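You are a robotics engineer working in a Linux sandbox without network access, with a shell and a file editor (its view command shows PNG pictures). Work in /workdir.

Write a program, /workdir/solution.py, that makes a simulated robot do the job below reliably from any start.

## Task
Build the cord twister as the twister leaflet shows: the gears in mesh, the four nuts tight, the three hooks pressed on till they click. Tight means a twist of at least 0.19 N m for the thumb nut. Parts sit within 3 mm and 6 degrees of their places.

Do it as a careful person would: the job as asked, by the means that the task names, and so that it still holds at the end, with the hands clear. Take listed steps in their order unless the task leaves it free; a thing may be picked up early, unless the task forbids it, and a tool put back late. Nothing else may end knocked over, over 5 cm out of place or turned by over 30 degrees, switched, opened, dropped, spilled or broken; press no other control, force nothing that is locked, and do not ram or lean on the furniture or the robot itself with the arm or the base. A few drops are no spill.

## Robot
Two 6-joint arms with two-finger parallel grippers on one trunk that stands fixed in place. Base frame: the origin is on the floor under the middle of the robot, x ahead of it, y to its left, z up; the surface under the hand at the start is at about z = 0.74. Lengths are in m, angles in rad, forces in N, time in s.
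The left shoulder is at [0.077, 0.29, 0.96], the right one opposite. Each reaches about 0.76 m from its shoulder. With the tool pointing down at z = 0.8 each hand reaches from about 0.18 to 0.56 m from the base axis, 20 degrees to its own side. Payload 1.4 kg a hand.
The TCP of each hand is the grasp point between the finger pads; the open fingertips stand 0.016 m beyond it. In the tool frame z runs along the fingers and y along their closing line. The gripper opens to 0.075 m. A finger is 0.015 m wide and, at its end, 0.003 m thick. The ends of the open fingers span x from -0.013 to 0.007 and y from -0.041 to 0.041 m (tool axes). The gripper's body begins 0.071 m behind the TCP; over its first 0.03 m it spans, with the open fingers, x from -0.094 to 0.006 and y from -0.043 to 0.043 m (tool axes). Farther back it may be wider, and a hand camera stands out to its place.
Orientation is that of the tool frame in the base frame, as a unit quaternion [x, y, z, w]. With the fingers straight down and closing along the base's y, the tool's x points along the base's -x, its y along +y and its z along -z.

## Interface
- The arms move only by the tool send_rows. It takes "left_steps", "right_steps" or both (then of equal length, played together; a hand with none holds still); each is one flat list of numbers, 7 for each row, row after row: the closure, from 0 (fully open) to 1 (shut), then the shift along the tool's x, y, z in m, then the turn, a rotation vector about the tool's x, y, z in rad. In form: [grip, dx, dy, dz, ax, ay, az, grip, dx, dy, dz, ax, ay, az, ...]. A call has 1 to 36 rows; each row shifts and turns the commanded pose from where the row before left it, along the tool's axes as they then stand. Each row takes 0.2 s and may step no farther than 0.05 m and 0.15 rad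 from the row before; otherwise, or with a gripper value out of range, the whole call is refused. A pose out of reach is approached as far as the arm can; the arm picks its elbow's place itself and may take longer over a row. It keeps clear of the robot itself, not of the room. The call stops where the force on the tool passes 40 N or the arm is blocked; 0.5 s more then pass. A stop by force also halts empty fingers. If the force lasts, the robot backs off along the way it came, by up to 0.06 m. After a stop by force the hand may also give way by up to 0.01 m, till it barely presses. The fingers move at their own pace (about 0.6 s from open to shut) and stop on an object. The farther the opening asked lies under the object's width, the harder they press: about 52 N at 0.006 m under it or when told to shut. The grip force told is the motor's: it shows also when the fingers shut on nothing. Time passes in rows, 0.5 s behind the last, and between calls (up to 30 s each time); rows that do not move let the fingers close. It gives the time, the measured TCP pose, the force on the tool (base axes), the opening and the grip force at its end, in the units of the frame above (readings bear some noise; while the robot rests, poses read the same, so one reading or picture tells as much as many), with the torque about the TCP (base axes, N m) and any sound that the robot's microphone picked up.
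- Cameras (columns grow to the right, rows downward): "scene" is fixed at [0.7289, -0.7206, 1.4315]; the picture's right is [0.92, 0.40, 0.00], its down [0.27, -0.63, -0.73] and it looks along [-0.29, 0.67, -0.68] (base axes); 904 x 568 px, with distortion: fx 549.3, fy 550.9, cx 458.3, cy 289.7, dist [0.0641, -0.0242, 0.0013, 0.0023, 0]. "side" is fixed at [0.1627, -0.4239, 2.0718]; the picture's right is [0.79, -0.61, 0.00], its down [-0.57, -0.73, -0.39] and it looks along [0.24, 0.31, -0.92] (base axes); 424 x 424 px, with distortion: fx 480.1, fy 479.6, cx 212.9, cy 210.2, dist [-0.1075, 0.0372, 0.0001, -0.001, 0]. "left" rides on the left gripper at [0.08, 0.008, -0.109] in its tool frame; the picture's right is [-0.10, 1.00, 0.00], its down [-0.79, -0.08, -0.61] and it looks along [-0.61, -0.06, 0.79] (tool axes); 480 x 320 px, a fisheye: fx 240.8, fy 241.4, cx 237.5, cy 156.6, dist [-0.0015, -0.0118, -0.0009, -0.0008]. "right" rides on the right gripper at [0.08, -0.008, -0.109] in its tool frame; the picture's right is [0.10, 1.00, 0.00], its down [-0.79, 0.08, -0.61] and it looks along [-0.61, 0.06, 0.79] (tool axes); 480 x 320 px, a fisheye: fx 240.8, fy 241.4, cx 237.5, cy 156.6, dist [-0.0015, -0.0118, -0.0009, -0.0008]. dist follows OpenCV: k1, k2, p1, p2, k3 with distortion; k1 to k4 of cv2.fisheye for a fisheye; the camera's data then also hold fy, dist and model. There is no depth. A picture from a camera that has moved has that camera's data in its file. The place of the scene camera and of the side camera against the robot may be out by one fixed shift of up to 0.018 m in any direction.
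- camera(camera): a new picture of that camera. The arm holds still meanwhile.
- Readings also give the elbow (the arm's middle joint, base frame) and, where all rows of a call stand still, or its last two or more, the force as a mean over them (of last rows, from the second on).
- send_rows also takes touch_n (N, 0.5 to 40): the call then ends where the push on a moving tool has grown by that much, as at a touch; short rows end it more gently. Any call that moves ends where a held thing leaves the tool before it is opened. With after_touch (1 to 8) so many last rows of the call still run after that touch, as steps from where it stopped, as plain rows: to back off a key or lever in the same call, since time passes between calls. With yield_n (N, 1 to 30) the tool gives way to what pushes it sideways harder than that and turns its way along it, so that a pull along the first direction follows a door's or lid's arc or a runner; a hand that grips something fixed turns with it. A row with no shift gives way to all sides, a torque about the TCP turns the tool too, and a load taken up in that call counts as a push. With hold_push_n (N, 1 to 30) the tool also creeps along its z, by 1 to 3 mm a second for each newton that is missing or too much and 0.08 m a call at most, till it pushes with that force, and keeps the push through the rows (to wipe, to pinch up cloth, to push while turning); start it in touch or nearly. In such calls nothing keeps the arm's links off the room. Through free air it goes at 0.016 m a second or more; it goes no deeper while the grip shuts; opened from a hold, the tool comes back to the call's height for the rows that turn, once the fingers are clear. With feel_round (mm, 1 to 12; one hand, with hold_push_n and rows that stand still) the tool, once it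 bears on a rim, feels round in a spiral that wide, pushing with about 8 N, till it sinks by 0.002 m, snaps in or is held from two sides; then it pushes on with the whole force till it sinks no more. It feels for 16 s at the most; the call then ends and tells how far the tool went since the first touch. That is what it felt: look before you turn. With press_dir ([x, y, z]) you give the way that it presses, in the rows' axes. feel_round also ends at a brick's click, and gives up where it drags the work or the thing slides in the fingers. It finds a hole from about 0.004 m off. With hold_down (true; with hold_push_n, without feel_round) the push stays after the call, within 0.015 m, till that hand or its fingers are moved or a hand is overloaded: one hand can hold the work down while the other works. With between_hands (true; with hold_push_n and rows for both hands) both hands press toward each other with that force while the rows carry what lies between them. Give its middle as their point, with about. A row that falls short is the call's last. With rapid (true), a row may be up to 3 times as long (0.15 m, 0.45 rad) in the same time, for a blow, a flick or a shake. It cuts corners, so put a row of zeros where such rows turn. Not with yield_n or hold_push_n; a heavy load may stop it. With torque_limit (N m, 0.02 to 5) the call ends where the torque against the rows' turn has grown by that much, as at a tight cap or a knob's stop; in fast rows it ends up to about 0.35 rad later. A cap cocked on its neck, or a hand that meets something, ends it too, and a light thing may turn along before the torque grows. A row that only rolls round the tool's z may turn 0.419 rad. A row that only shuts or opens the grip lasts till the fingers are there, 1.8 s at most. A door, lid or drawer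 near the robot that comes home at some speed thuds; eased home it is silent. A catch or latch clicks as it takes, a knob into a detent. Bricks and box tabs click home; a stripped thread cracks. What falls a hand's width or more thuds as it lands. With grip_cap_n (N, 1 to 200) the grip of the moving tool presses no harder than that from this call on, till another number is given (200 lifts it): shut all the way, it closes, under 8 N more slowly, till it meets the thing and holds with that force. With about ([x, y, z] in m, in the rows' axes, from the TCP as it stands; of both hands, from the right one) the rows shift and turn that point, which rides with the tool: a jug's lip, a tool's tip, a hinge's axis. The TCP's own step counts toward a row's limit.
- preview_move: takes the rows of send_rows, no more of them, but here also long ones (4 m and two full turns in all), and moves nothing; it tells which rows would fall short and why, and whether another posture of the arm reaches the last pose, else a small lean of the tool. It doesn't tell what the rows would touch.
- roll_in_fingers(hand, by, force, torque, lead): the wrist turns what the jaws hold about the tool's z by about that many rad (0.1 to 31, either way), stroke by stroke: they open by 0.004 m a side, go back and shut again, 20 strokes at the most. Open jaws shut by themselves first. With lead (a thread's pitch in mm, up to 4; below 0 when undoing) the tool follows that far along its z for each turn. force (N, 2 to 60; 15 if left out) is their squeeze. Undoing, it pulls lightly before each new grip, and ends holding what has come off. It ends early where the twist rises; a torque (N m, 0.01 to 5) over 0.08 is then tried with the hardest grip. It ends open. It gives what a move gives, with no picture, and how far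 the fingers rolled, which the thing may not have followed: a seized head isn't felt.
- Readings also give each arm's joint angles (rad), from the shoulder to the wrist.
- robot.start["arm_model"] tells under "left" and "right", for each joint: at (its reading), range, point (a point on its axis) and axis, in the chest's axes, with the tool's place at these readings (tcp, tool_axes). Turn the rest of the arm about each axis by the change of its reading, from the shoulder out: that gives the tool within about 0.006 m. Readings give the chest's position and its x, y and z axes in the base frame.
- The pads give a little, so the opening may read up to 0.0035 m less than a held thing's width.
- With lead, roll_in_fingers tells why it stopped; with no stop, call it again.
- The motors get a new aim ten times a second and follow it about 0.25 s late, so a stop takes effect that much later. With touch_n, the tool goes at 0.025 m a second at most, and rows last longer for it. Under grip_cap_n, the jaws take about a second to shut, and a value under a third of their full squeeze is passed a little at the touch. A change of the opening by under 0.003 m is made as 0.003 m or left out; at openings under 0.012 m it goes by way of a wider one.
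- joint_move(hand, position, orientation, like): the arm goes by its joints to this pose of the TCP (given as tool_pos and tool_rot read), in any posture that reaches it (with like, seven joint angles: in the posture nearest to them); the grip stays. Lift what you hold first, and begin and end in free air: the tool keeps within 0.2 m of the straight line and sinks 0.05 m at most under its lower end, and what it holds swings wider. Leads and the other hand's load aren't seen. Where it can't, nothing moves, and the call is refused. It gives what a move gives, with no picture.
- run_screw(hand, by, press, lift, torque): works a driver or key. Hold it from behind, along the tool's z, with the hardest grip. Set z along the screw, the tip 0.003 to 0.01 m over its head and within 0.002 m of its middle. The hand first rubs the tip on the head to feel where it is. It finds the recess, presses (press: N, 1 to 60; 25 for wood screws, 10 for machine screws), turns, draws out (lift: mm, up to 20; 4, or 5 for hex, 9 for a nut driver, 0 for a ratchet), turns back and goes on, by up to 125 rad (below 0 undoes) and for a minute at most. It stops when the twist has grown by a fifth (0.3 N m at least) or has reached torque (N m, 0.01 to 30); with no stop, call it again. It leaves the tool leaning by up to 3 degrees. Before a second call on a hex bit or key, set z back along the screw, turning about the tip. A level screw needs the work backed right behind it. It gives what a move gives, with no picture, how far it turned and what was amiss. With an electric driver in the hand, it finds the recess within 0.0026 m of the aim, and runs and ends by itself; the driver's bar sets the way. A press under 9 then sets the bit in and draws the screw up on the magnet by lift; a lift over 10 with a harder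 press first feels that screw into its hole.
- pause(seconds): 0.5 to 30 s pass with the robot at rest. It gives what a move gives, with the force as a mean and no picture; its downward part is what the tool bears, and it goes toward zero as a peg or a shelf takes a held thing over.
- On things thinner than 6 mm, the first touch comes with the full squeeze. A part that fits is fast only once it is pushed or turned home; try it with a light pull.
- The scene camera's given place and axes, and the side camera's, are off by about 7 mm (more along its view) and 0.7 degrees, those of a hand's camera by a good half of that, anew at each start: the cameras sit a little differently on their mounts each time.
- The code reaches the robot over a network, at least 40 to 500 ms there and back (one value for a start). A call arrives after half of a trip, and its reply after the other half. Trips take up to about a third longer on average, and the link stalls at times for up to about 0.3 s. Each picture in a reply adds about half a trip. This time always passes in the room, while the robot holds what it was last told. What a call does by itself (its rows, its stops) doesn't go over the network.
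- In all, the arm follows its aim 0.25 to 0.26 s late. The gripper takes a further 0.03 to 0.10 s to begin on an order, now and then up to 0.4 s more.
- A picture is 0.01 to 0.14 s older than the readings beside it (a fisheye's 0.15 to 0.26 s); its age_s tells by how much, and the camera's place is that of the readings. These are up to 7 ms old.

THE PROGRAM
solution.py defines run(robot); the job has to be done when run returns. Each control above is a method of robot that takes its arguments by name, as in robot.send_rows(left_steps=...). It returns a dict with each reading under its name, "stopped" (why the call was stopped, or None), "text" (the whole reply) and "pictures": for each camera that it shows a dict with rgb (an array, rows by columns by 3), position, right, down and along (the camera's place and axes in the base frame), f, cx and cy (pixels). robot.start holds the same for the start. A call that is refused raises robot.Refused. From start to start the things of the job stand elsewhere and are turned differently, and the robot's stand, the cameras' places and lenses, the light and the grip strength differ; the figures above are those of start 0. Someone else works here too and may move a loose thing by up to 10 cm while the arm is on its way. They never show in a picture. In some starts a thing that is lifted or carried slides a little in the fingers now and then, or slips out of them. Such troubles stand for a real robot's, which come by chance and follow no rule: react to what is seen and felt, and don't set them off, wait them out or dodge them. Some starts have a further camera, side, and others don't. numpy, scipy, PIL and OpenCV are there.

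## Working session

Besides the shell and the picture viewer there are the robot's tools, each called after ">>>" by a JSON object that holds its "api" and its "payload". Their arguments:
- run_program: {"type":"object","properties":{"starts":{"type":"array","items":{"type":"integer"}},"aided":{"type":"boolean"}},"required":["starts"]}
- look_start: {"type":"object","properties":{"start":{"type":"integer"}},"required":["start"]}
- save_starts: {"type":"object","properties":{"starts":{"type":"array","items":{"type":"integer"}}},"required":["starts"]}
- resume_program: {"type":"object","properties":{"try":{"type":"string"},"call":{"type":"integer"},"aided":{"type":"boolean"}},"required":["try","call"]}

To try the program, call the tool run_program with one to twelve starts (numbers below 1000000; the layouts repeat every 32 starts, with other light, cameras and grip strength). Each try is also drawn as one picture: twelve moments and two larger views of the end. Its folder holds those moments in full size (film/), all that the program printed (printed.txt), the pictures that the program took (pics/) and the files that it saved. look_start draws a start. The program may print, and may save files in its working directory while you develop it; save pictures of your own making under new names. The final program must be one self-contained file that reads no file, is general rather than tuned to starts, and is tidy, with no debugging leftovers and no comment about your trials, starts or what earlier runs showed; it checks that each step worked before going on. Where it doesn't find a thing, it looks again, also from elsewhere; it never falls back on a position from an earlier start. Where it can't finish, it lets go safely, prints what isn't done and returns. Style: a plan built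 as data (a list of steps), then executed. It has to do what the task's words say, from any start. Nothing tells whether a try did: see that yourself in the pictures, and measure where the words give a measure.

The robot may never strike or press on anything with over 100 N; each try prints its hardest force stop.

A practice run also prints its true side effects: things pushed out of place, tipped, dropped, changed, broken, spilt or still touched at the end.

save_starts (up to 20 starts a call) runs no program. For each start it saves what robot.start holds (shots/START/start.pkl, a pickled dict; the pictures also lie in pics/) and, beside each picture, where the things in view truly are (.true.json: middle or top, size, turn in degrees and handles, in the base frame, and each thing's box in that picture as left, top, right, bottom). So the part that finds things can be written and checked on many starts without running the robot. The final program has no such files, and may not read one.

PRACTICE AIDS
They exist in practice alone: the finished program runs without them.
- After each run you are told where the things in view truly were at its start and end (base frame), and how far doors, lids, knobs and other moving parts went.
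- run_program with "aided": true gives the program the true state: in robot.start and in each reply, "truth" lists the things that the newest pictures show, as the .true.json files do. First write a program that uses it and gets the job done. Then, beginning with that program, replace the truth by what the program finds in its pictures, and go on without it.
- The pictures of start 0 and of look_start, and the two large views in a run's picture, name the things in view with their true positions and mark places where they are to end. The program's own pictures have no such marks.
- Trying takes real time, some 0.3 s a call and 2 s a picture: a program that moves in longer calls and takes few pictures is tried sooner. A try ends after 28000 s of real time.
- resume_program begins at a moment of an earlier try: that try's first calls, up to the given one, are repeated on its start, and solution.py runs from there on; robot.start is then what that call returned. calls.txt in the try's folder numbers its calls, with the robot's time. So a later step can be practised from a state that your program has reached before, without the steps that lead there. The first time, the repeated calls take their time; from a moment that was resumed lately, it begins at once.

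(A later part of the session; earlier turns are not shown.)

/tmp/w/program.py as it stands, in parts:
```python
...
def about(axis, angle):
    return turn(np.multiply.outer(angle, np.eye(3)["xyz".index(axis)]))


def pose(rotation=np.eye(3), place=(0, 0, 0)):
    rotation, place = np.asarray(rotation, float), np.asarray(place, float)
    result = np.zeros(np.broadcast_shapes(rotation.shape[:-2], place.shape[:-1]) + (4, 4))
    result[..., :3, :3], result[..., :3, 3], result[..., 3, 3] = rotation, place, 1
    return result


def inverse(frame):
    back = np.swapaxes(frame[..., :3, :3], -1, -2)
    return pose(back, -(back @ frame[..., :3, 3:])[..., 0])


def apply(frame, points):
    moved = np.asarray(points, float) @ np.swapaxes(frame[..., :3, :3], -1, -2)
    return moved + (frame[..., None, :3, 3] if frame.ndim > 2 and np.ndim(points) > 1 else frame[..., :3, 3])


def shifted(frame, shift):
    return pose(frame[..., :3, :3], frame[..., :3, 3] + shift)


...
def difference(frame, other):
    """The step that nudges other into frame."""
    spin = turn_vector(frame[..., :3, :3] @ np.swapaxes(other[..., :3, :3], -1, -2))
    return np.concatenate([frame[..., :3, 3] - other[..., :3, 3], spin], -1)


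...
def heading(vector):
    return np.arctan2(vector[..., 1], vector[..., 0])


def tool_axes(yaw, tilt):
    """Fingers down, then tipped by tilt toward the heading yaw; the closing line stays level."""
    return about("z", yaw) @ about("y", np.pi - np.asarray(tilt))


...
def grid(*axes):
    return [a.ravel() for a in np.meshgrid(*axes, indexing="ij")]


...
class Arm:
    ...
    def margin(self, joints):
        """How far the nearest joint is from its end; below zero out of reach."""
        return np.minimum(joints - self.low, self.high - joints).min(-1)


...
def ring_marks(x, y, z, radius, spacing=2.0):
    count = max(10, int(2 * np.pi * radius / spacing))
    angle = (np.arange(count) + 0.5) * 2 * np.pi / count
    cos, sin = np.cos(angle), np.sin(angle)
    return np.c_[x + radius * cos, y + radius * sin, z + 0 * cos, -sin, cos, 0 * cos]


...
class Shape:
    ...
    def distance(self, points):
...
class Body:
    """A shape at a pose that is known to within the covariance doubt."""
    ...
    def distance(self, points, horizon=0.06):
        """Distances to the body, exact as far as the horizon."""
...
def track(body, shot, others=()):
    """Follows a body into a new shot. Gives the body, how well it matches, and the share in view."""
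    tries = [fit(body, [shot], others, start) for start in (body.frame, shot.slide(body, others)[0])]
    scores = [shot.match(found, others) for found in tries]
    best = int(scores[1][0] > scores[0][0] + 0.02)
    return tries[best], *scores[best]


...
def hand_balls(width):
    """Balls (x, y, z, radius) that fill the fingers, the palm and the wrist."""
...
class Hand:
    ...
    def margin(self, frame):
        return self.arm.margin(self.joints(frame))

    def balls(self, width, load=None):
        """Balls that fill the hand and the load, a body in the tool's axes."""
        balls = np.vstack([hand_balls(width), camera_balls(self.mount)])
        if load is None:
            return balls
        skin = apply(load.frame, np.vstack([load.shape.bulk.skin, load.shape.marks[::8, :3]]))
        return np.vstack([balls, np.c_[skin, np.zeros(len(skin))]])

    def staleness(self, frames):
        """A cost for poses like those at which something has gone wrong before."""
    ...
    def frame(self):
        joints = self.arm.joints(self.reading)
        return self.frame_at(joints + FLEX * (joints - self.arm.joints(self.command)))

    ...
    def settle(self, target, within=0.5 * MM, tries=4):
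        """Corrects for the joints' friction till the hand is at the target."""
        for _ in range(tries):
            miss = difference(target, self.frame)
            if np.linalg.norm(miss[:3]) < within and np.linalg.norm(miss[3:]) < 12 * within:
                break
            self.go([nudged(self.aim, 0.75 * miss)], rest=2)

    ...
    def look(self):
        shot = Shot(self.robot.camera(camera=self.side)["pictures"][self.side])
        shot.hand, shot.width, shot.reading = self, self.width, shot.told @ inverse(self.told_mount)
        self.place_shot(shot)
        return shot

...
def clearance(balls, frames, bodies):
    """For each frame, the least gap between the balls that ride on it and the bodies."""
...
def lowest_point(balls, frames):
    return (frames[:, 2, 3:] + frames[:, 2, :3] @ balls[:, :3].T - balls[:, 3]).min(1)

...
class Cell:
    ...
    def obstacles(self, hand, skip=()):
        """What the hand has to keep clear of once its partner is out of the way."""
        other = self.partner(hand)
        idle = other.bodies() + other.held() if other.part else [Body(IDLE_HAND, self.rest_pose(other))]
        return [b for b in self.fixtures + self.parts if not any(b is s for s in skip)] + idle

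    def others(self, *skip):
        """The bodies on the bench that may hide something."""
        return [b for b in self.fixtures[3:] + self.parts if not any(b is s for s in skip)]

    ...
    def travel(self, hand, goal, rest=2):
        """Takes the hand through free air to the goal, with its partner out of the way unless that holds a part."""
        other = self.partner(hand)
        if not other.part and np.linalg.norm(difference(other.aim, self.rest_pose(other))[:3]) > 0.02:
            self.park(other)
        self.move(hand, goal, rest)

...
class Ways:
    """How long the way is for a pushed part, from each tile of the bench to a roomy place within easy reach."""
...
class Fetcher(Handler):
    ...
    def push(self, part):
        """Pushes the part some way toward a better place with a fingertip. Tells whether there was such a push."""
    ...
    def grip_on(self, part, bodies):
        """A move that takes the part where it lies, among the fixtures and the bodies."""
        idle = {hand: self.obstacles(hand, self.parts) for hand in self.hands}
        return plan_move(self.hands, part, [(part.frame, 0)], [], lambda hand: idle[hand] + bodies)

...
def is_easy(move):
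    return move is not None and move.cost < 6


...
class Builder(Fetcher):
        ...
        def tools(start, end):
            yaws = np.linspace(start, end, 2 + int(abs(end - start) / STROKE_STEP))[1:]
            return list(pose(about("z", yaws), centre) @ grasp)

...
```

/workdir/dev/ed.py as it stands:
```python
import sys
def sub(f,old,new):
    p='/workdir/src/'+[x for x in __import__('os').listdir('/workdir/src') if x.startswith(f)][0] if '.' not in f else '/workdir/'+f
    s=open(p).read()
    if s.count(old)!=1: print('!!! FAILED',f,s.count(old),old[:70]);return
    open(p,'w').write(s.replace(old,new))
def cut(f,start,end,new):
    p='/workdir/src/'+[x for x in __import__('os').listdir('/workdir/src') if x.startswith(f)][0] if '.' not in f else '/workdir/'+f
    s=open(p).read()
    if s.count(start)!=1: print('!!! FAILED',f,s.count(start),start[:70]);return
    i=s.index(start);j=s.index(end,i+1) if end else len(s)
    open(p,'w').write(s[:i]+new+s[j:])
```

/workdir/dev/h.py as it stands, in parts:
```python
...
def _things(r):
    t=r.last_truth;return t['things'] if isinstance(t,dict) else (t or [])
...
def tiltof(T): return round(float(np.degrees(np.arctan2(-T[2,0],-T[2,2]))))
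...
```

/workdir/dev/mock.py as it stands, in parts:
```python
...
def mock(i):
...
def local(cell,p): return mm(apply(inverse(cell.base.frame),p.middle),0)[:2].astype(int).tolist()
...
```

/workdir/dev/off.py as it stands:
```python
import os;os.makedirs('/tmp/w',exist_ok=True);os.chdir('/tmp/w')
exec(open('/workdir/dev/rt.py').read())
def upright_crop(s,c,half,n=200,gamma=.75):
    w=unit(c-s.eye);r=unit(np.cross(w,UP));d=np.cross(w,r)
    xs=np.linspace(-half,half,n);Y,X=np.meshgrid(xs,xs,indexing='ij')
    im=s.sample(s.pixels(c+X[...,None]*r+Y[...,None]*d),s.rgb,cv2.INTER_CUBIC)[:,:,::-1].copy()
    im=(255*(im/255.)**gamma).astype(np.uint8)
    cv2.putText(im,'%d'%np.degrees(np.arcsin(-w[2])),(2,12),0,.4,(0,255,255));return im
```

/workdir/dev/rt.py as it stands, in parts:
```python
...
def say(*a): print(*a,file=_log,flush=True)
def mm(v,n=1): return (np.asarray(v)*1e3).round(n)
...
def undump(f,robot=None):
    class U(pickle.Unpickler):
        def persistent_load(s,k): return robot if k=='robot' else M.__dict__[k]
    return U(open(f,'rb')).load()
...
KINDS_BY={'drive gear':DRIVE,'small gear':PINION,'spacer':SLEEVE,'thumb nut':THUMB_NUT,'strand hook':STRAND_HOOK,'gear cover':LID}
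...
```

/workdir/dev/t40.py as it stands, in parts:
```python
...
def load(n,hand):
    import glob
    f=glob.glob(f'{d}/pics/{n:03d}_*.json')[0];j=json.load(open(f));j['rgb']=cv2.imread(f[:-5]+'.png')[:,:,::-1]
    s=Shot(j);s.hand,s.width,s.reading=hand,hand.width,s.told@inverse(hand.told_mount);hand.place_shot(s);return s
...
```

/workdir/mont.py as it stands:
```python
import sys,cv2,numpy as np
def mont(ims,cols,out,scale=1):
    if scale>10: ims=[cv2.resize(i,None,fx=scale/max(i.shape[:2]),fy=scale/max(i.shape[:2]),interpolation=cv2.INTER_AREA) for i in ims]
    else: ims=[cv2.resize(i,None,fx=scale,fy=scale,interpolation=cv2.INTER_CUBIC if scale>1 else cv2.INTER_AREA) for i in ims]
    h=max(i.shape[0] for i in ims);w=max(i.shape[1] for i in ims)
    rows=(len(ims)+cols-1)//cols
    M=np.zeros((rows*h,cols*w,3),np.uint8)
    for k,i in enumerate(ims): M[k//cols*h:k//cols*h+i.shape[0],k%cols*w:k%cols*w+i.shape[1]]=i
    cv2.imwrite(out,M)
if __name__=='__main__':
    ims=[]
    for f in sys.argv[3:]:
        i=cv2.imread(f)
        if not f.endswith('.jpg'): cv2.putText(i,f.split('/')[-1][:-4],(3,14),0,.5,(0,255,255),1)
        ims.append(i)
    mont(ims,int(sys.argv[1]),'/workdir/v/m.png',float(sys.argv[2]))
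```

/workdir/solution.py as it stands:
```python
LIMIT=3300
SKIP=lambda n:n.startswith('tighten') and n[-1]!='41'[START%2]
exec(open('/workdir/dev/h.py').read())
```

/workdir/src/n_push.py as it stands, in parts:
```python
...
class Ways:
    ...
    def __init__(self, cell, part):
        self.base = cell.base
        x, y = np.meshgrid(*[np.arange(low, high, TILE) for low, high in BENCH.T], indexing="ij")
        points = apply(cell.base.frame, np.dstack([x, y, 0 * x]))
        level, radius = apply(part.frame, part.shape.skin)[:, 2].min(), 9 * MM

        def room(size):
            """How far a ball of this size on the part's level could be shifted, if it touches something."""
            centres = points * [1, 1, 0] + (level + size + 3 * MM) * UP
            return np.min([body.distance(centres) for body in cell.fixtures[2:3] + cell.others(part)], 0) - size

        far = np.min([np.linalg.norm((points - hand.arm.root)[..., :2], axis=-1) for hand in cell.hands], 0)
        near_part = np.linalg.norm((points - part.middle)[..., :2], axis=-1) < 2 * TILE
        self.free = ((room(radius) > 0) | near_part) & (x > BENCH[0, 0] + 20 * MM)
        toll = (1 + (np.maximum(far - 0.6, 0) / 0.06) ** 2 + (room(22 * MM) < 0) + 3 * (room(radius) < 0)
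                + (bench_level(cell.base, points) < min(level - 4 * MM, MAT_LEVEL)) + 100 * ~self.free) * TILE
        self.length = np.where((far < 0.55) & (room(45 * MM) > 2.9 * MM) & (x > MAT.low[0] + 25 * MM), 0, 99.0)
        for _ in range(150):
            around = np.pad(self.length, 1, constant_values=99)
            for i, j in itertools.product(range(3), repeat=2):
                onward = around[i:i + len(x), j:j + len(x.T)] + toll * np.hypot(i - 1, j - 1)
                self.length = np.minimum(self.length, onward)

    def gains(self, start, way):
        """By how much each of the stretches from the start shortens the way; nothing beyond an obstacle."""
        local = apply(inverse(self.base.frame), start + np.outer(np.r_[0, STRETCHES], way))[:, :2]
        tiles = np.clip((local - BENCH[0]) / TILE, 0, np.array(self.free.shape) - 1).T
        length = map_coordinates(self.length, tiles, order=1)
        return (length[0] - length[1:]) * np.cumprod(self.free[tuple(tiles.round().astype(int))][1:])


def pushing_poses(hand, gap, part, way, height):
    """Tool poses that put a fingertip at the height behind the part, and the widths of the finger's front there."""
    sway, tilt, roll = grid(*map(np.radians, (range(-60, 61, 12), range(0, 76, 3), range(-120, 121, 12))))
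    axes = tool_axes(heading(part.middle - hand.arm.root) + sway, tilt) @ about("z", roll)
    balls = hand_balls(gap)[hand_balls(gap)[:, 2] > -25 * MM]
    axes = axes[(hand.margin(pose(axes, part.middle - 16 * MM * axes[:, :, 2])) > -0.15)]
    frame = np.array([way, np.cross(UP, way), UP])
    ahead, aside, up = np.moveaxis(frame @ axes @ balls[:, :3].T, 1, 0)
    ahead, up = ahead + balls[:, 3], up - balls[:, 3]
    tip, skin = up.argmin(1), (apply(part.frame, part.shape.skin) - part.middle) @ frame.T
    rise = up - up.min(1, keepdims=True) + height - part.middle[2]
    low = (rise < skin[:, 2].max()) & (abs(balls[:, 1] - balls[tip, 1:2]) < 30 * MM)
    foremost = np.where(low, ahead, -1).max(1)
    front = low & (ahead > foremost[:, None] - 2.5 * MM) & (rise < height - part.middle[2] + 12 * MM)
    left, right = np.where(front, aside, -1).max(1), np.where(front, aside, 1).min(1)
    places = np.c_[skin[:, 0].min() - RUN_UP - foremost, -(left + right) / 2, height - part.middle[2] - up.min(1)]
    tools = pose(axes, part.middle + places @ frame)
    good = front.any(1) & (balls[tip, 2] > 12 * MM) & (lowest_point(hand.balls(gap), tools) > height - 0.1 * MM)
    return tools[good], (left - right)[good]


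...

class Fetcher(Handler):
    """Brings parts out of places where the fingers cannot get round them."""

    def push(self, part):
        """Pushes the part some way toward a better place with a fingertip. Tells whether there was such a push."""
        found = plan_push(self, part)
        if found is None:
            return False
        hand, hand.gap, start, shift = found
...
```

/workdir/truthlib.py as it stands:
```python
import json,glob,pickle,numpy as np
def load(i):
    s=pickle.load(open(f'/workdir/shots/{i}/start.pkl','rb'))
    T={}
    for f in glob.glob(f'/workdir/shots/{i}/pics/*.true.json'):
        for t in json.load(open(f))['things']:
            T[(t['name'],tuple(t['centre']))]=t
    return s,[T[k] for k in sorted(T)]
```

View /workdir/runs/036_start33/film.png

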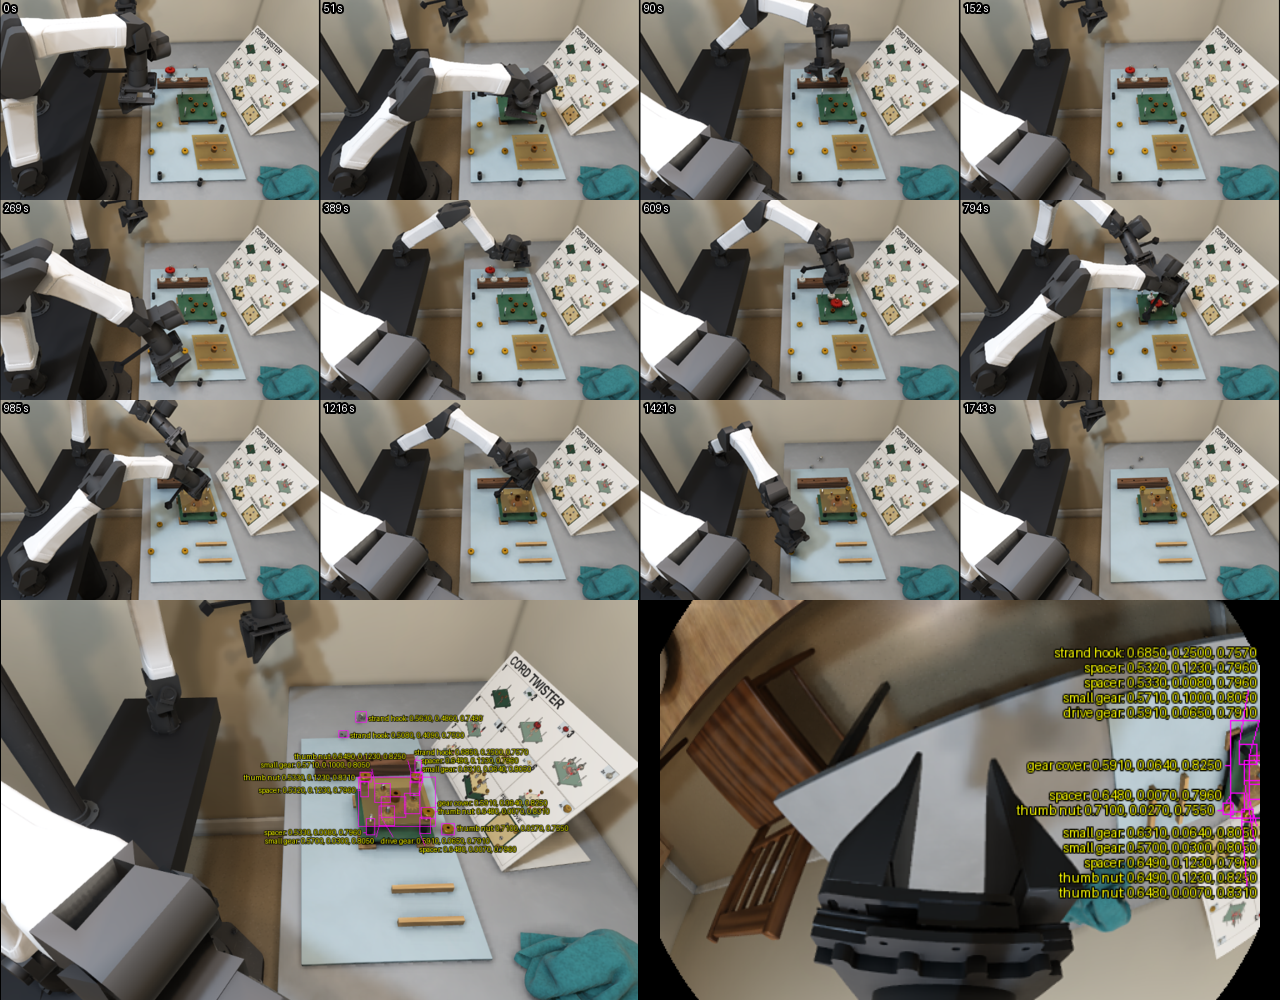

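```bash
cd /workdir && for s in 33 56 60 47; do echo "-- $s"; awk '/== checkpoint 2 /,/== checkpoint 3 /' runs/036_start$s/log.txt | grep -E "IDENT|PUSH|TRACK|track" | cut -c1-150 | head -8; done; ls runs/036_start33 | head -30; ls runs/036_start33/pics | sed -n '1,3p;60,70p'; cat dev/lg.sh
```

```text
-- 33
  PUSH thumb nut at [119. -36. -23.] 2s left gap 0 tilt 54.0 q [-21.  79.  39.  11. -12.  44.] by [ -0. -10.   0.]
    track32 NUT sc 0.43 sh 0.61 moved [1.6 0.3 1.4]mm [-0.1 -0.  -0. ]deg sd [1.6 2.1 1. ] at [718.9  31.7 749.4]
  IDENT ov[33, 34] thumb nut at [718.  30. 758.] asked [717.  21. 756.] sc 0.85 tilt 5.0 head -41.0 3.1s TRUE [-9. -3. -3.] tilt 0 yaw 117.0
  PUSH hook at [ 53. 327. -29.] 1s left gap 0.075 tilt 72.0 q [ -1.  68.  77. -31.  32.  48.] by [-64.  64.   0.]
    track35 HOOK sc 0.67 sh 1.00 moved [-2.6  2.4  1.9]mm [-0.4 -2.6  0.2]deg sd [0.8 0.1 0.6] at [644.2 416.7 750.5]
  IDENT ov[36, 37] hook at [615. 436. 751.] asked [586. 458. 748.] sc 0.24 tilt 92.0 head -72.0 3.8s TRUE [ -2. -24.  -2.] tilt 90 yaw 16.0
  IDENT ov[38, 39, 40] hook at [620. 418. 748.] asked [615. 436. 748.] sc 0.64 tilt 92.0 head -73.0 5.9s TRUE [-7. -6.  1.] tilt 90 yaw 16.0
  PUSH hook at [103. 180. -21.] 3s left gap 0.075 tilt 60.0 q [-16.  78.  40.  23.  48. -16.] by [-3. 10.  0.]
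-- 56
  PUSH hook at [128.  38. -29.] 2s None
-- 60
  PUSH hook at [103. 270. -22.] 0s left gap 0 tilt 42.0 q [ 12.  76.  44.  18. -11. -56.] by [-104.   60.    0.]
    track32 HOOK sc 0.70 sh 1.00 moved [-0.3  0.3  2.3]mm [-0.   0.1  0.7]deg sd [0.7 0.8 0.9] at [677.2 401.2 758.6]
  IDENT ov[33, 34] hook at [595. 450. 737.] asked [586. 445. 748.] sc 0.14 tilt 91.0 head -1.0 3.9s TRUE [ 56. -33.  20.] tilt 90 yaw -84.0
  IDENT ov[35, 36] hook at [649. 421. 757.] asked [652. 425. 756.] sc 0.68 tilt 89.0 head -174.0 4.1s TRUE [ 2. -4. -0.] tilt 90 yaw -84.0
  PUSH hook at [ 95. -54. -21.] 3s left gap 0.075 tilt 42.0 q [-20.  70.  48.  18.  -9.  13.] by [ -0. -30.   0.]
    track37 HOOK sc 0.00 sh 0.00 moved [0. 0. 0.]mm [0. 0. 0.]deg sd [3.  3.  3.5] at [679.7  41.8 756.6]
  IDENT ov[38, 39] hook at [687.  57. 760.] asked [683.  31. 756.] sc 0.62 tilt 90.0 head 74.0 4.8s TRUE [ 1.  2. -4.] tilt 90 yaw 164.0
  PUSH hook at [ 99. -58. -22.] 2s left gap 0.075 tilt 54.0 q [-15.  78.  37.  13. -25. -13.] by [-5. -9.  0.]
-- 47
  PUSH hook at [119. 183. -22.] 3s left gap 0.075 tilt 39.0 q [-1. 73. 39. 26.  9.  4.] by [-27. 101.   0.]
    track32 HOOK sc 0.42 sh 0.44 moved [1.  1.7 2.3]mm [ 0.3 -0.1 -0.8]deg sd [2.6 0.5 1.6] at [693.2 298.4 758.6]
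  IDENT ov[33, 34] hook at [697. 384. 745.] asked [685. 394. 756.] sc 0.03 tilt 103.0 head 178.0 3.7s TRUE [ 10. -65.  12.] tilt 90 yaw -68.0
  IDENT ov[35, 36] hook at [710. 317. 755.] asked [710. 317. 756.] sc 0.58 tilt 92.0 head 21.0 4.6s TRUE [-3.  2.  2.] tilt 90 yaw -68.0
  PUSH hook at [138.  55. -29.] 1s left gap 0.075 tilt 51.0 q [-15.  80.  35.  11.   4.  47.] by [  0. 105.   0.]
    track37 HOOK sc 0.71 sh 1.00 moved [2.1 2.6 1.9]mm [-0.5 -0.1  1.6]deg sd [0.8 0.8 0.9] at [745.4 181.3 750.5]
  IDENT ov[38, 39] hook at [733. 248. 750.] asked [729. 269. 748.] sc 0.68 tilt 94.0 head -98.0 4.1s TRUE [-5.  3. -1.] tilt 90 yaw 169.0
  PUSH hook at [141. 140. -29.] 1s left gap 0 tilt 36.0 q [  -8.   72.   49.   23.   17. -106.] by [19. 72.  0.]
calls.txt
cc
cp_0.pkl
cp_1.pkl
cp_10.pkl
cp_11.pkl
cp_12.pkl
cp_13.pkl
cp_14.pkl
cp_15.pkl
cp_16.pkl
cp_16e.pkl
cp_2.pkl
cp_3.pkl
cp_4.pkl
cp_5.pkl
cp_6.pkl
cp_7.pkl
cp_8.pkl
cp_9.pkl
film
film.png
id
ins
log.txt
ov
pics
printed.txt
program.py
solution.py
000_left.json
000_left.png
000_right.json
072_left.png
075_left.json
075_left.png
077_left.json
077_left.png
080_left.json
080_left.png
082_left.json
082_left.png
085_left.json
085_left.png
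#!/bin/bash
# lg.sh run_start from_cp to_cp [width]
awk -v a="== checkpoint $2 " -v b="== checkpoint $3 " 'index($0,a)==1{p=1} index($0,b)==1{p=0} p' /workdir/runs/$1/log.txt | grep -v "^#" | sed 's/  */ /g; s/\[ /[/g; s/ \]/]/g' | cut -c1-${4:-170}
```

```bash
cd /workdir && awk '/== checkpoint 2 /,/== checkpoint 3 /' runs/036_start33/log.txt | cut -c1-190 | head -24; cat dev/rt.py | head -70
```

```text
== checkpoint 2 call 144 fetch the parts from behind the base real 456 cpu 73 MB 466
  PLAN thumb nut at [717.  31. 755.] spots 0 0.0s -> None
  PLAN thumb nut at [717.  31. 755.] spots 0 0.1s -> None
  PUSH thumb nut at [119. -36. -23.] 2s left gap 0 tilt 54.0 q [-21.  79.  39.  11. -12.  44.] by [ -0. -10.   0.]
#145 t=361.0 send_rows l 31  p=[704.1  56.7 796.9] F=[-0.1, -0.1, -0.2] T=[0.02, 0.05, -0.03] w=0.0 g=36.9 
#146 camera left
    track32 NUT sc 0.43 sh 0.61 moved [1.6 0.3 1.4]mm [-0.1 -0.  -0. ]deg sd [1.6 2.1 1. ] at [718.9  31.7 749.4]
#147 t=363.8 send_rows l 7  p=[706.6  56.7 764.7] F=[-1.6, 0.1, -0.2] T=[-0.03, -0.02, 0.0] w=0.0 g=37.3 
#148 t=365.8 send_rows l 6  p=[707.8  42.5 766.2] F=[0.5, 0.6, 0.9] T=[-0.01, 0.01, 0.02] w=0.0 g=36.6 
#149 t=368.2 send_rows l 8  p=[706.5  46.  797.3] F=[1.1, 0.1, -0.6] T=[0.01, -0.04, 0.02] w=0.0 g=36.8 
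#150 t=371.4 send_rows l 11  p=[686.6  29.8 862.5] F=[-0.7, -0.2, -0.5] T=[0.01, 0.0, 0.02] w=0.0 g=36.9 
#151 camera left
#152 t=378.5 send_rows l 28  p=[698.3  39.6 869.5] F=[-1.1, 0.0, -0.5] T=[-0.03, -0.01, -0.04] w=0.0 g=37.5 
#153 camera left
  IDENT ov[33, 34] thumb nut at [718.  30. 758.] asked [717.  21. 756.] sc 0.85 tilt 5.0 head -41.0 3.1s TRUE [-9. -3. -3.] tilt 0 yaw 117.0
  PLAN hook at [650. 395. 749.] spots 0 0.0s -> None
  PLAN hook at [650. 395. 749.] spots 0 0.0s -> None
  PUSH hook at [ 53. 327. -29.] 1s left gap 0.075 tilt 72.0 q [ -1.  68.  77. -31.  32.  48.] by [-64.  64.   0.]
#154 t=389.2 send_rows l 22  p=[683.9 401.4 818.1] F=[-1.1, 0.0, 1.0] T=[0.02, 0.07, 0.02] w=74.8 g=0.1 
#155 camera left
    track35 HOOK sc 0.67 sh 1.00 moved [-2.6  2.4  1.9]mm [-0.4 -2.6  0.2]deg sd [0.8 0.1 0.6] at [644.2 416.7 750.5]
#156 t=392.0 send_rows l 7  p=[682.2 403.5 784.3] F=[-0.2, -0.3, 0.3] T=[-0.03, 0.01, -0.01] w=74.8 g=0.1 
#157 t=397.2 send_rows l 22  p=[613.2 470.5 782.3] F=[1.5, -0.2, -1.1] T=[0.01, 0.0, 0.01] w=74.8 g=0.0 
#158 t=399.7 send_rows l 8  p=[618.5 467.2 817.8] F=[0.5, 0.3, -0.5] T=[0.01, -0.01, 0.0] w=74.8 g=0.1 
# dev runtime: exec'd by the dev solution.py
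import glob,sys,pickle,os,time,types,traceback
sys.path[:0]=['/workdir']
_src=''.join(open(f).read() for f in sorted(glob.glob('/workdir/src/*.py')))
open('program.py','w').write(_src)
M=types.ModuleType('prog');sys.modules['prog']=M
exec(compile(_src,os.path.abspath('program.py'),'exec'),M.__dict__)
globals().update({k:v for k,v in M.__dict__.items() if not k.startswith('__')})
np.set_printoptions(precision=4,suppress=True,linewidth=200)
_log=open('log.txt','a')
def say(*a): print(*a,file=_log,flush=True)
def mm(v,n=1): return (np.asarray(v)*1e3).round(n)
def dg(v,n=1): return np.degrees(v).round(n)
def pdiff(a,b): d=difference(a,b);return f'{mm(d[:3])}mm {dg(d[3:])}deg'
T0=time.time()
class Spy:
    def __init__(s,robot,calls=0):
        s.r=robot;s.start=robot.start;s.Refused=robot.Refused;s.n=calls;s.truth={};s.last_truth=robot.start.get('truth');s.verbose=True
    def __getstate__(s): return {'n':s.n}
    def __getattr__(s,name):
        if name.startswith('__') or name=='r': raise AttributeError(name)
        def call(**kw):
            if time.time()-T0>globals().get('LIMIT',2400): raise TimeoutError('LIMIT')
            r=getattr(s.r,name)(**kw);s.n+=1
            if r.get('truth') is not None: s.last_truth=r['truth']
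            if name=='camera': say(f'#{s.n} camera',kw['camera'])
            else:
                h='left' if 'left_steps' in kw or kw.get('hand')=='left' else 'right'
                o={k:(np.round(v,3).tolist() if not isinstance(v,(str,bool)) else v) for k,v in kw.items() if not k.endswith('_steps')}
                extra=[l for l in r['text'].split('\n') if not l.startswith(('left_','right_','time','chest','truth')) and l.strip() and 'joints allow' not in l]
                say(f"#{s.n} t={r['time']:.1f} {name[:9]} {h[0]} {len(kw.get(h+'_steps',[]))//7} {o or ''} p={mm(r[h+'_tool_pos'])} F={r[h+'_contact_force']} T={r[h+'_ft_torque']} w={r[h+'_grip_width']*1e3:.1f} g={r[h+'_gripper_force']}",' | '.join(extra)[:400])
            return r
        return call
def _shot_get(s):
    d=dict(s.__dict__);[d.pop(k,None) for k in('image','slant','grain')];return d
def _shot_set(s,d):
    s.__dict__.update(d);s.prepare()
M.Shot.__getstate__=_shot_get;M.Shot.__setstate__=_shot_set
class _P(pickle.Pickler):
    def persistent_id(s,o):
        if isinstance(o,Spy): return 'robot'
        if isinstance(o,(M.Shape,getattr(M,'Kind',M.Shape))):
            for k,v in M.__dict__.items():
                if v is o: return k
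def dump(o,f): _P(open(f,'wb')).dump(o)
def undump(f,robot=None):
    class U(pickle.Unpickler):
        def persistent_load(s,k): return robot if k=='robot' else M.__dict__[k]
    return U(open(f,'rb')).load()
def checkpoint(cell,name):
    dump(cell,f'cp_{name}.pkl');say(f'== checkpoint {name} call {cell.robot.n}')
def draw(shot,bodies,z=3,others=(),centre=None,half=60,gamma=1):
    im=cv2.resize(shot.rgb[:,:,::-1],None,fx=z,fy=z,interpolation=cv2.INTER_CUBIC)
    if gamma!=1: im=(255*(im/255.)**gamma).astype(np.uint8)
    for k,b in enumerate(bodies):
        for u in shot.outline(b,others)[1]: cv2.circle(im,tuple(int(round(x)) for x in (u+.5)*z-.5),1,[(255,0,255),(0,255,255),(255,255,0)][k%3],-1)
    if centre is not None:
        u=shot.pixels(centre) if len(centre)==3 else np.array(centre,float)
        im=cv2.getRectSubPix(im,(int(2*half*z),int(2*half*z)),tuple(np.clip(np.round(u*z),0,np.array(im.shape[1::-1])-1)))
    return im
from mont import mont
KINDS_BY={'drive gear':DRIVE,'small gear':PINION,'spacer':SLEEVE,'thumb nut':THUMB_NUT,'strand hook':STRAND_HOOK,'gear cover':LID}
_track=M.track;TRACKS=[];LASTT=[]
def _tr(body,shot,others=(),*a,**k):
    b,sc,sh=_track(body,shot,others,*a,**k);LASTT.append((b,sc));del LASTT[:-5]
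    if VERBOSE[0]:
        name=[k for k,v in M.__dict__.items() if v is body.shape];name=name[0] if name else '?'
        n=len(TRACKS);TRACKS.append(0)
        say(f'    track{n} {name} sc {sc:.2f} sh {sh:.2f} moved {pdiff(b.frame,body.frame)} sd {mm(np.sqrt(np.diag(b.doubt))[:3])} at {mm(b.frame[:3,3])}')
        if VERBOSE[0]>1:
```

```bash
cd /workdir && grep "== checkpoint 2 " runs/036_start{34,44,33,60,56}/log.txt | cut -c1-80; cat > dev/x2.py <<'E'
def experiment(robot,c,plan):
    def truth(p):
        T=[t for t in _things(robot) if KINDS_BY.get(t['name']) is p.kind];return min(T,key=lambda t:np.linalg.norm(np.array(t['centre'])-p.middle))
    done=0
    for p in sorted([p for p in c.parts if p.kind in (THUMB_NUT,STRAND_HOOK,SLEEVE)],key=lambda p:p.kind is SLEEVE):
        if p.kind is SLEEVE and abs(p.frame[2,2])>.5: continue
        core=apply(p.frame,p.kind.core);top=np.r_[core[:2],apply(p.frame,p.shape.skin)[:,2].max() if p.kind is THUMB_NUT else core[2]+p.shape.cylinders[0,4]]
        best=None
        for h in c.hands:
            sway,tilt,roll=grid(*map(np.radians,(range(-40,41,20),(54,48,40),(-60,-45,45,60))))
            axes=tool_axes(heading(top-h.arm.root)+sway,tilt)@about('z',roll)
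            b=hand_balls(0.0);up=axes[:,2,:]@b[:,:3].T-b[:,3];k=up.argmin(1)
            tip=(axes@b[k,:3,None])[...,0]-b[k,3:]*UP;tools=pose(axes,top-tip)
            for a in range(0,360,45):
                way=about('z',a*DEG)[:,0]
                if min(o.distance((core+np.outer([20,40,60],way)*MM+5*MM*UP)).min() for o in c.others(p)[0:])<.016: continue
                room=np.min([clearance(h.balls(0.0),shifted(tools,s),c.obstacles(h,[p])) for s in (0*way,.04*way,.035*UP)],0)
                m=np.min([h.margin(shifted(tools,s)) for s in (0*way,.04*way,.035*UP)],0)
                sc=np.where((room>.006)&(m>.1),tilt-.1*abs(sway),-9)
                if sc.max()>0 and (best is None or sc.max()>best[0]): best=(sc.max(),h,tools[sc.argmax()],way)
        if best is None: say('skip',p.kind.name);continue
        _,h,T,way=best;h.gap=0.0
        c.travel(h,shifted(T,.035*UP),rest=3);seen,score,_=track(p,h.look(),c.others(p));t0=truth(p)
        if score>.3: T=shifted(T,seen.middle-p.middle)
        h.go([shifted(T,.006*UP)],rest=2,stride=.008);h.settle(shifted(T,.006*UP),.001,2);f0=h.force.copy()
        depth=(4,8)[done%2];h.go([shifted(h.aim,-(6+depth)*MM*UP)],rest=3,stride=.003);f1=h.force.copy();z=difference(h.frame,T)[:3]
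        h.go([shifted(h.aim,.04*way)],rest=3,stride=.004);f2=h.force.copy();z2=difference(h.frame,T)[:3]
        h.go([shifted(h.aim,.045*UP)],rest=3,stride=.008);h.look();t1=truth(p)
        d=np.array(t1['centre'])-t0['centre']
        print(p.kind.name,h.side,'tilt',tiltof(T),'depth',depth,'way',way[:2].round(1),'axis',p.frame[:2,2].round(1),'moved',mm(d,0),'tilt',t0['tilt'],t1['tilt'],'dF',(f1-f0).round(1),(f2-f0).round(1),mm(z,0),mm(z2,0))
        p.frame=shifted(p.frame,d);done+=1
E
cat > solution.py <<'E'
LIMIT=900
RESUME={s:('036',2) for s in (34,44)}
exec(open('/workdir/dev/h.py').read())
exec(open('/workdir/dev/x2.py').read())
E
```

```text
runs/036_start34/log.txt:== checkpoint 2 call 152 fetch the parts from behind th
runs/036_start44/log.txt:== checkpoint 2 call 147 fetch the parts from behind th
runs/036_start33/log.txt:== checkpoint 2 call 144 fetch the parts from behind th
runs/036_start60/log.txt:== checkpoint 2 call 145 fetch the parts from behind th
runs/036_start56/log.txt:== checkpoint 2 call 151 fetch the parts from behind th
```

>>> {"api": "resume_program", "payload": {"try": "036_start34", "call": 152, "aided": true}}

```text
start 34: the program ran to its end; ended at 466 s after 50 calls; force stops 0; side effects: none; picture: runs/037_start34/film.png
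truly, at the start (base frame, m): drive gear middle [0.358, 0.41, 0.783], turned -159.0 degrees; small gear middle [0.515, 0.34, 0.8], turned -90.0 degrees; small gear middle [0.455, 0.34, 0.8], turned -90.0 degrees; small gear middle [0.395, 0.34, 0.8], turned -90.0 degrees; spacer middle [0.362, 0.088, 0.766], turned 86.0 degrees; spacer middle [0.437, 0.277, 0.766], turned -49.0 degrees; spacer middle [0.403, -0.228, 0.758], turned -2.0 degrees; spacer middle [0.575, -0.158, 0.766], turned -61.0 degrees; gear cover middle [0.572, -0.057, 0.775], turned -90.0 degrees; thumb nut middle [0.565, 0.042, 0.755], turned 170.0 degrees; thumb nut middle [0.427, 0.067, 0.755], turned 86.0 degrees; thumb nut middle [0.359, -0.235, 0.747], turned -170.0 degrees; thumb nut middle [0.511, -0.168, 0.751], turned 61.0 degrees; strand hook middle [0.389, 0.134, 0.756], turned -145.0 degrees; strand hook middle [0.414, 0.388, 0.756], turned -8.0 degrees; strand hook middle [0.593, 0.502, 0.748], turned 90.0 degrees
truly, at the end (base frame, m): drive gear middle [0.358, 0.41, 0.783], turned -159.0 degrees; small gear middle [0.515, 0.34, 0.8], turned -90.0 degrees; small gear middle [0.455, 0.34, 0.8], turned -90.0 degrees; small gear middle [0.395, 0.34, 0.8], turned -90.0 degrees; spacer middle [0.362, 0.088, 0.766], turned 86.0 degrees; spacer middle [0.437, 0.277, 0.766], turned -49.0 degrees; spacer middle [0.403, -0.228, 0.758], turned -2.0 degrees; spacer middle [0.575, -0.158, 0.766], turned -61.0 degrees; gear cover middle [0.572, -0.057, 0.775], turned -90.0 degrees; thumb nut middle [0.566, 0.041, 0.755], turned -179.0 degrees; thumb nut middle [0.431, 0.083, 0.76], turned -176.0 degrees; thumb nut middle [0.359, -0.235, 0.747], turned -167.0 degrees; thumb nut middle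 [0.505, -0.17, 0.75], turned 34.0 degrees; strand hook middle [0.383, 0.13, 0.756], turned 33.0 degrees; strand hook middle [0.414, 0.388, 0.756], turned -8.0 degrees; strand hook middle [0.594, 0.502, 0.748], turned 89.0 degrees
thumb nut left tilt 35 depth 4 way [0.7 0.7] axis [ 0. -0.] moved [0. 0. 0.] tilt 0 0 dF [-0.2 -0.5  1.3] [ 0.9 -1.9 -0.3] [ 0. -1. -1.] [28. 27. -4.]
thumb nut left tilt 35 depth 8 way [0. 1.] axis [ 0. -0.] moved [ 4. 16.  5.] tilt 0 90 dF [-1.6 -0.8  4.5] [ 0.9 -1.6  0.3] [ 5. -4. -0.] [ 0. 39. -8.]
thumb nut left tilt 35 depth 4 way [-0.7  0.7] axis [ 0.1 -0.8] moved [-6. -2. -1.] tilt 56 44 dF [ 0.7 -1.2 -0.1] [ 3.2 -1.6 -1.4] [-0. -0. -3.] [-29.  28.  -6.]
thumb nut right tilt 35 depth 8 way [1. 0.] axis [ 0. -0.] moved [ 1. -1.  0.] tilt 0 0 dF [-0.9 -0.1  3.3] [-1.2 -1.2  1.3] [6. 4. 1.] [41.  0. -6.]
hook left tilt 35 depth 4 way [1. 0.] axis [1. 0.] moved [1. 0. 0.] tilt 90 90 dF [-0.8 -0.3  0.8] [-2.1 -0.1  0.7] [2. 2. 1.] [40.  0. -3.]
hook left tilt 35 depth 8 way [1. 0.] axis [ 0.6 -0.8] moved [-6. -4.  0.] tilt 90 90 dF [0.3 0.4 1.6] [-0.2  0.1 -1.5] [ 9. -1.  0.] [41.  0. -7.]
```

```bash
cd /workdir && cat > /tmp/e.py <<'E'
exec(open('/workdir/dev/ed.py').read())
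cut('n_push','def pushing_poses','class Fetcher','''class Pusher:
    """What a hand pushes with: a fingertip, or for more reach the end of a load, which is a body in the tool's axes."""

    def __init__(self, hand, gap, load=None):
        self.hand, self.gap, self.balls = hand, gap, hand.balls(gap, load)
        self.front = hand_balls(gap)[hand_balls(gap)[:, 2] > -25 * MM]
        if load:
            rims = [ring_marks(x, y, z, radius, 3 * MM) for x, y, low, top, radius in load.shape.bulk.cylinders
                    for z in np.linspace(low, top, 2 + int((top - low) / (4 * MM)))]
            self.front = np.vstack([self.front[::4], np.pad(apply(load.frame, np.vstack(rims)[:, :3]), ((0, 0), (0, 1)))])

    def poses(self, part, way, height):
        """Tool poses that put the tip at the height behind the part, and how broad the pusher's front is there."""
        hand, balls, core = self.hand, self.front, apply(part.frame, part.kind.core)
        sway, tilt, roll = grid(*map(np.radians, (range(-60, 61, 12), range(0, 76, 3), range(-120, 121, 12))))
        axes = tool_axes(heading(core - hand.arm.root) + sway, tilt) @ about("z", roll)
        axes = axes[hand.margin(pose(axes, core - axes @ balls[balls[:, 2].argmax(), :3])) > -0.15]
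        frame = np.array([way, np.cross(UP, way), UP])
        ahead, aside, up = np.moveaxis(frame @ axes @ balls[:, :3].T, 1, 0)
        ahead, up = ahead + balls[:, 3], up - balls[:, 3]
        tip, skin = up.argmin(1), (apply(part.frame, part.shape.skin) - core) @ frame.T
        rise = up - up.min(1, keepdims=True)
        low = (rise + height - core[2] < skin[:, 2].max()) & (abs(balls[:, 1] - balls[tip, 1:2]) < 30 * MM)
        foremost = np.where(low, ahead, -1).max(1)
        front = low & (ahead > foremost[:, None] - 2.5 * MM) & (rise < 12 * MM)
        left, right = np.where(front, aside, -1).max(1), np.where(front, aside, 1).min(1)
        places = np.c_[skin[:, 0].min() - RUN_UP - foremost, -(left + right) / 2, height - core[2] - up.min(1)]
        tools = pose(axes, core + places @ frame)
        good = front.any(1) & (balls[tip, 2] > 12 * MM) & (lowest_point(self.balls, tools) > height - 0.5 * MM)
        return tools[good], (left - right)[good]


RUN_UP = 5 * MM


def plan_push(cell, part, pushers):
    """The push that brings the part on the most: what it is worth, its pusher, the first tool pose and the shift."""
    ways, extent = Ways(cell, part), apply(part.frame, part.shape.skin)[:, 2]
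    heights = [height for height in extent.min() + np.array([3.5, 10.5, 22]) * MM if height < extent.max() - 3 * MM]
    headings = [(ways.gains(way), way) for way in about("z", np.radians(np.arange(0, 360, 15)))[:, :, 0]]
    best = (1 * MM, None, None, None)
    for gains, way in sorted(headings, key=lambda entry: -entry[0].max()):
        for height, pusher in itertools.product(heights, pushers):
            worth, hand = 1 - 25 * (height - heights[0]), pusher.hand
            if 0.75 * worth * gains.max() < best[0]:
                continue
            tools, fronts = pusher.poses(part, way, height)
            merit = worth * np.clip(0.4 + fronts / (16 * MM), 0, 1) / (1 + hand.staleness(tools))
            bodies, ease, alive = cell.obstacles(hand, [part]), np.ones(len(tools)), np.arange(len(tools))

            def sift(shift, bodies, balls=pusher.balls):
                """Those of the poses that are still worth trying after they have been tested at the shift."""
                frames = shifted(tools[alive], shift)
                ease[alive] = np.minimum(ease[alive], np.interp(hand.margin(frames), [0.02, 0.021, 0.3], [0, 0.7, 1]))
                kept = merit[alive] * ease[alive] * gains.max() > best[0]
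                room = clearance(balls, frames[kept], bodies) / MM if kept.any() else []
                ease[alive[kept]] = np.minimum(ease[alive[kept]], np.interp(room, [-2, -1.9, 2, 3.4], [0, 0.15, 0.6, 1]))
                return alive[merit[alive] * ease[alive] * gains.max() > best[0]]

            alive = sift(0 * UP, bodies, pusher.balls[::7])
            alive = alive[np.argsort(-(merit * ease)[alive])[:300]]
            for rise in (0, 15 * MM, HOVER):
                alive = sift(rise * UP, bodies + [part])
            for stretch, gain in zip(STRETCHES[:gains.argmax() + 1], gains):
                alive = alive[fronts[alive] > (stretch - 45 * MM) / 7]
                alive = sift((stretch + RUN_UP) * way, bodies)
                for k in alive[np.argsort(-(merit * ease)[alive])[:1]]:
                    best = max(best, (merit[k] * ease[k] * gain, pusher, tools[k], stretch * way), key=lambda push: push[0])
    return best


''')
sub('n_push','''        self.base = cell.base
''','''        self.base, self.start = cell.base, apply(part.frame, part.kind.core)
''')
sub('n_push','(points - part.middle)[..., :2], axis=-1) < 2 * TILE','(points - self.start)[..., :2], axis=-1) < 2 * TILE')
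sub('n_push','def gains(self, start, way):','def gains(self, way):')
sub('n_push','each of the stretches from the start shortens','each of the stretches in the direction way shortens')
sub('n_push','inverse(self.base.frame), start + np.outer','inverse(self.base.frame), self.start + np.outer')
E
python /tmp/e.py; cat > dev/t69.py <<'E'
exec(open('/workdir/dev/mock.py').read())
def rod(hand,kind,alpha,z):
    axes=tool_axes(0,alpha*DEG);g=pose(axes,z*MM*UP-axes@np.array([0,0,9*MM]))
    return Pusher(hand,.0158 if kind is SLEEVE or z<55 else .0074,Body(kind.shape,inverse(g)))
def cases(a):
    if a in ('27','30'): cell=mock(int(a))
    else: cell=undump(f'/workdir/runs/036_start{a}/cp_3.pkl')
    for p in cell.parts:
        l=local(cell,p)
        if l[0]>85 and -100<l[1]<200 and p.kind is not LID and not is_easy(cell.grip_on(p,[q for q in cell.parts if q is not p])): yield cell,p
if __name__!='x':
  for a in sys.argv[1:]:
    for cell,p in cases(a):
        print(a,p.kind.name,local(cell,p),'axis',p.frame[:3,2].round(1))
        for h in cell.hands:
            h.tried=[];o=[]
            for name,P in [('f0',Pusher(h,0.)),('f75',Pusher(h,OPENING))]+[(f's{al}',rod(h,SLEEVE,al,31)) for al in (0,25,50)]+[(f'd{al}',rod(h,DRIVE,al,62)) for al in (0,25,50)]:
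                t0=time.time();w,_,T,sh=plan_push(cell,p,[P])
                o.append(f'{name}:{w*1e3:.0f}'+(f'({sh[0]*1e3:.0f},{sh[1]*1e3:.0f})' if T is not None else '')+f'/{time.time()-t0:.0f}s')
            print('  ',h.side[0],' '.join(o),flush=True)
E
(python dev/t69.py 33 56 > /tmp/a.txt 2>&1 &  python dev/t69.py 60 27 30 > /tmp/b.txt 2>&1; wait); cat /tmp/a.txt /tmp/b.txt
```

```text
33 thumb nut [120, -37] axis [ 0. -0.  1.]
   l f0:1/1s f75:1/1s s0:59(-5,-19)/3s s25:65(-15,-26)/3s s50:41(-3,-10)/3s d0:128(-8,-29)/5s d25:105(-8,-29)/8s d50:133(-16,-58)/7s
   r f0:1/1s f75:1/1s s0:9(0,30)/5s s25:30(-14,-14)/3s s50:45(-12,-43)/2s d0:62(-8,29)/8s d25:75(-12,-43)/9s d50:125(-16,58)/6s
33 hook [94, 183] axis [ 0.1  1.  -0. ]
   l f0:1/4s f75:1/5s s0:1/9s s25:7(12,43)/5s s50:26(16,58)/3s d0:1/12s d25:11(8,29)/9s d50:41(16,58)/4s
   r f0:1/0s f75:1/0s s0:1/0s s25:1/0s s50:1/0s d0:1/0s d25:1/0s d50:1/0s
56 hook [128, 38] axis [-0.8 -0.6  0. ]
   l f0:5(-3,10)/1s f75:1/2s s0:51(0,30)/1s s25:102(0,90)/1s s50:161(0,105)/1s d0:184(0,105)/3s d25:268(0,120)/3s d50:327(0,120)/3s
   r f0:1/0s f75:1/0s s0:1/0s s25:1/0s s50:1/0s d0:41(0,20)/1s d25:40(8,29)/1s d50:48(5,19)/0s
60 hook [94, -77] axis [ 0.2  1.  -0. ]
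   l f0:1/1s f75:1(-5,-9)/1s s0:89(-101,-27)/1s s25:93(-101,-27)/1s s50:35(-17,-10)/1s d0:55(-17,-10)/5s d25:89(-78,-45)/6s d50:143(-78,-45)/4s
   r f0:1/0s f75:1/0s s0:85(-87,-23)/1s s25:101(-101,-27)/1s s50:95(-116,-31)/1s d0:80(-17,-10)/5s d25:79(-17,-10)/5s d50:134(-87,-23)/3s
27 spacer [149, -64] axis [-0.1 -1.   0. ]
   l f0:1/0s f75:1/0s s0:1/1s s25:1/1s s50:1/0s d0:48(-8,-29)/2s d25:68(-0,-20)/3s d50:69(5,-19)/2s
   r f0:1/0s f75:1/0s s0:310(-0,-120)/0s s25:288(-0,-105)/0s s50:261(-0,-105)/0s d0:306(-0,-120)/1s d25:386(-0,-120)/1s d50:450(-0,-120)/1s
27 hook [115, 184] axis [-1.  -0.1  0. ]
   l f0:55(-23,87)/2s f75:49(-23,87)/3s s0:110(-91,52)/2s s25:132(-104,60)/2s s50:146(-74,74)/2s d0:133(-60,104)/13s d25:111(-85,85)/7s d50:119(-78,45)/3s
   r f0:1/0s f75:1/0s s0:1/0s s25:1/0s s50:1/0s d0:1/0s d25:1/0s d50:1/0s
27 hook [127, 46] axis [-0.6  0.5  0.6]
   l f0:5(10,3)/1s f75:89(31,116)/1s s0:137(0,120)/1s s25:166(31,116)/1s s50:210(0,120)/1s d0:183(27,101)/2s d25:248(0,120)/2s d50:375(0,120)/1s
   r f0:1/0s f75:1/0s s0:33(17,10)/1s s25:43(5,19)/1s s50:23(3,10)/1s d0:83(0,45)/4s d25:92(0,45)/5s d50:82(15,26)/5s
30 spacer [119, -51] axis [0. 0. 1.]
   l f0:1/0s f75:1/0s s0:70(-10,-17)/1s s25:52(-5,-19)/1s s50:27(-5,-9)/1s d0:98(-8,-29)/2s d25:92(-21,-21)/3s d50:115(-15,-26)/3s
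   r f0:1/0s f75:1/0s s0:1/1s s25:1/1s s50:1/1s d0:18(-20,0)/5s d25:6(-19,5)/3s d50:94(-0,-75)/1s
```

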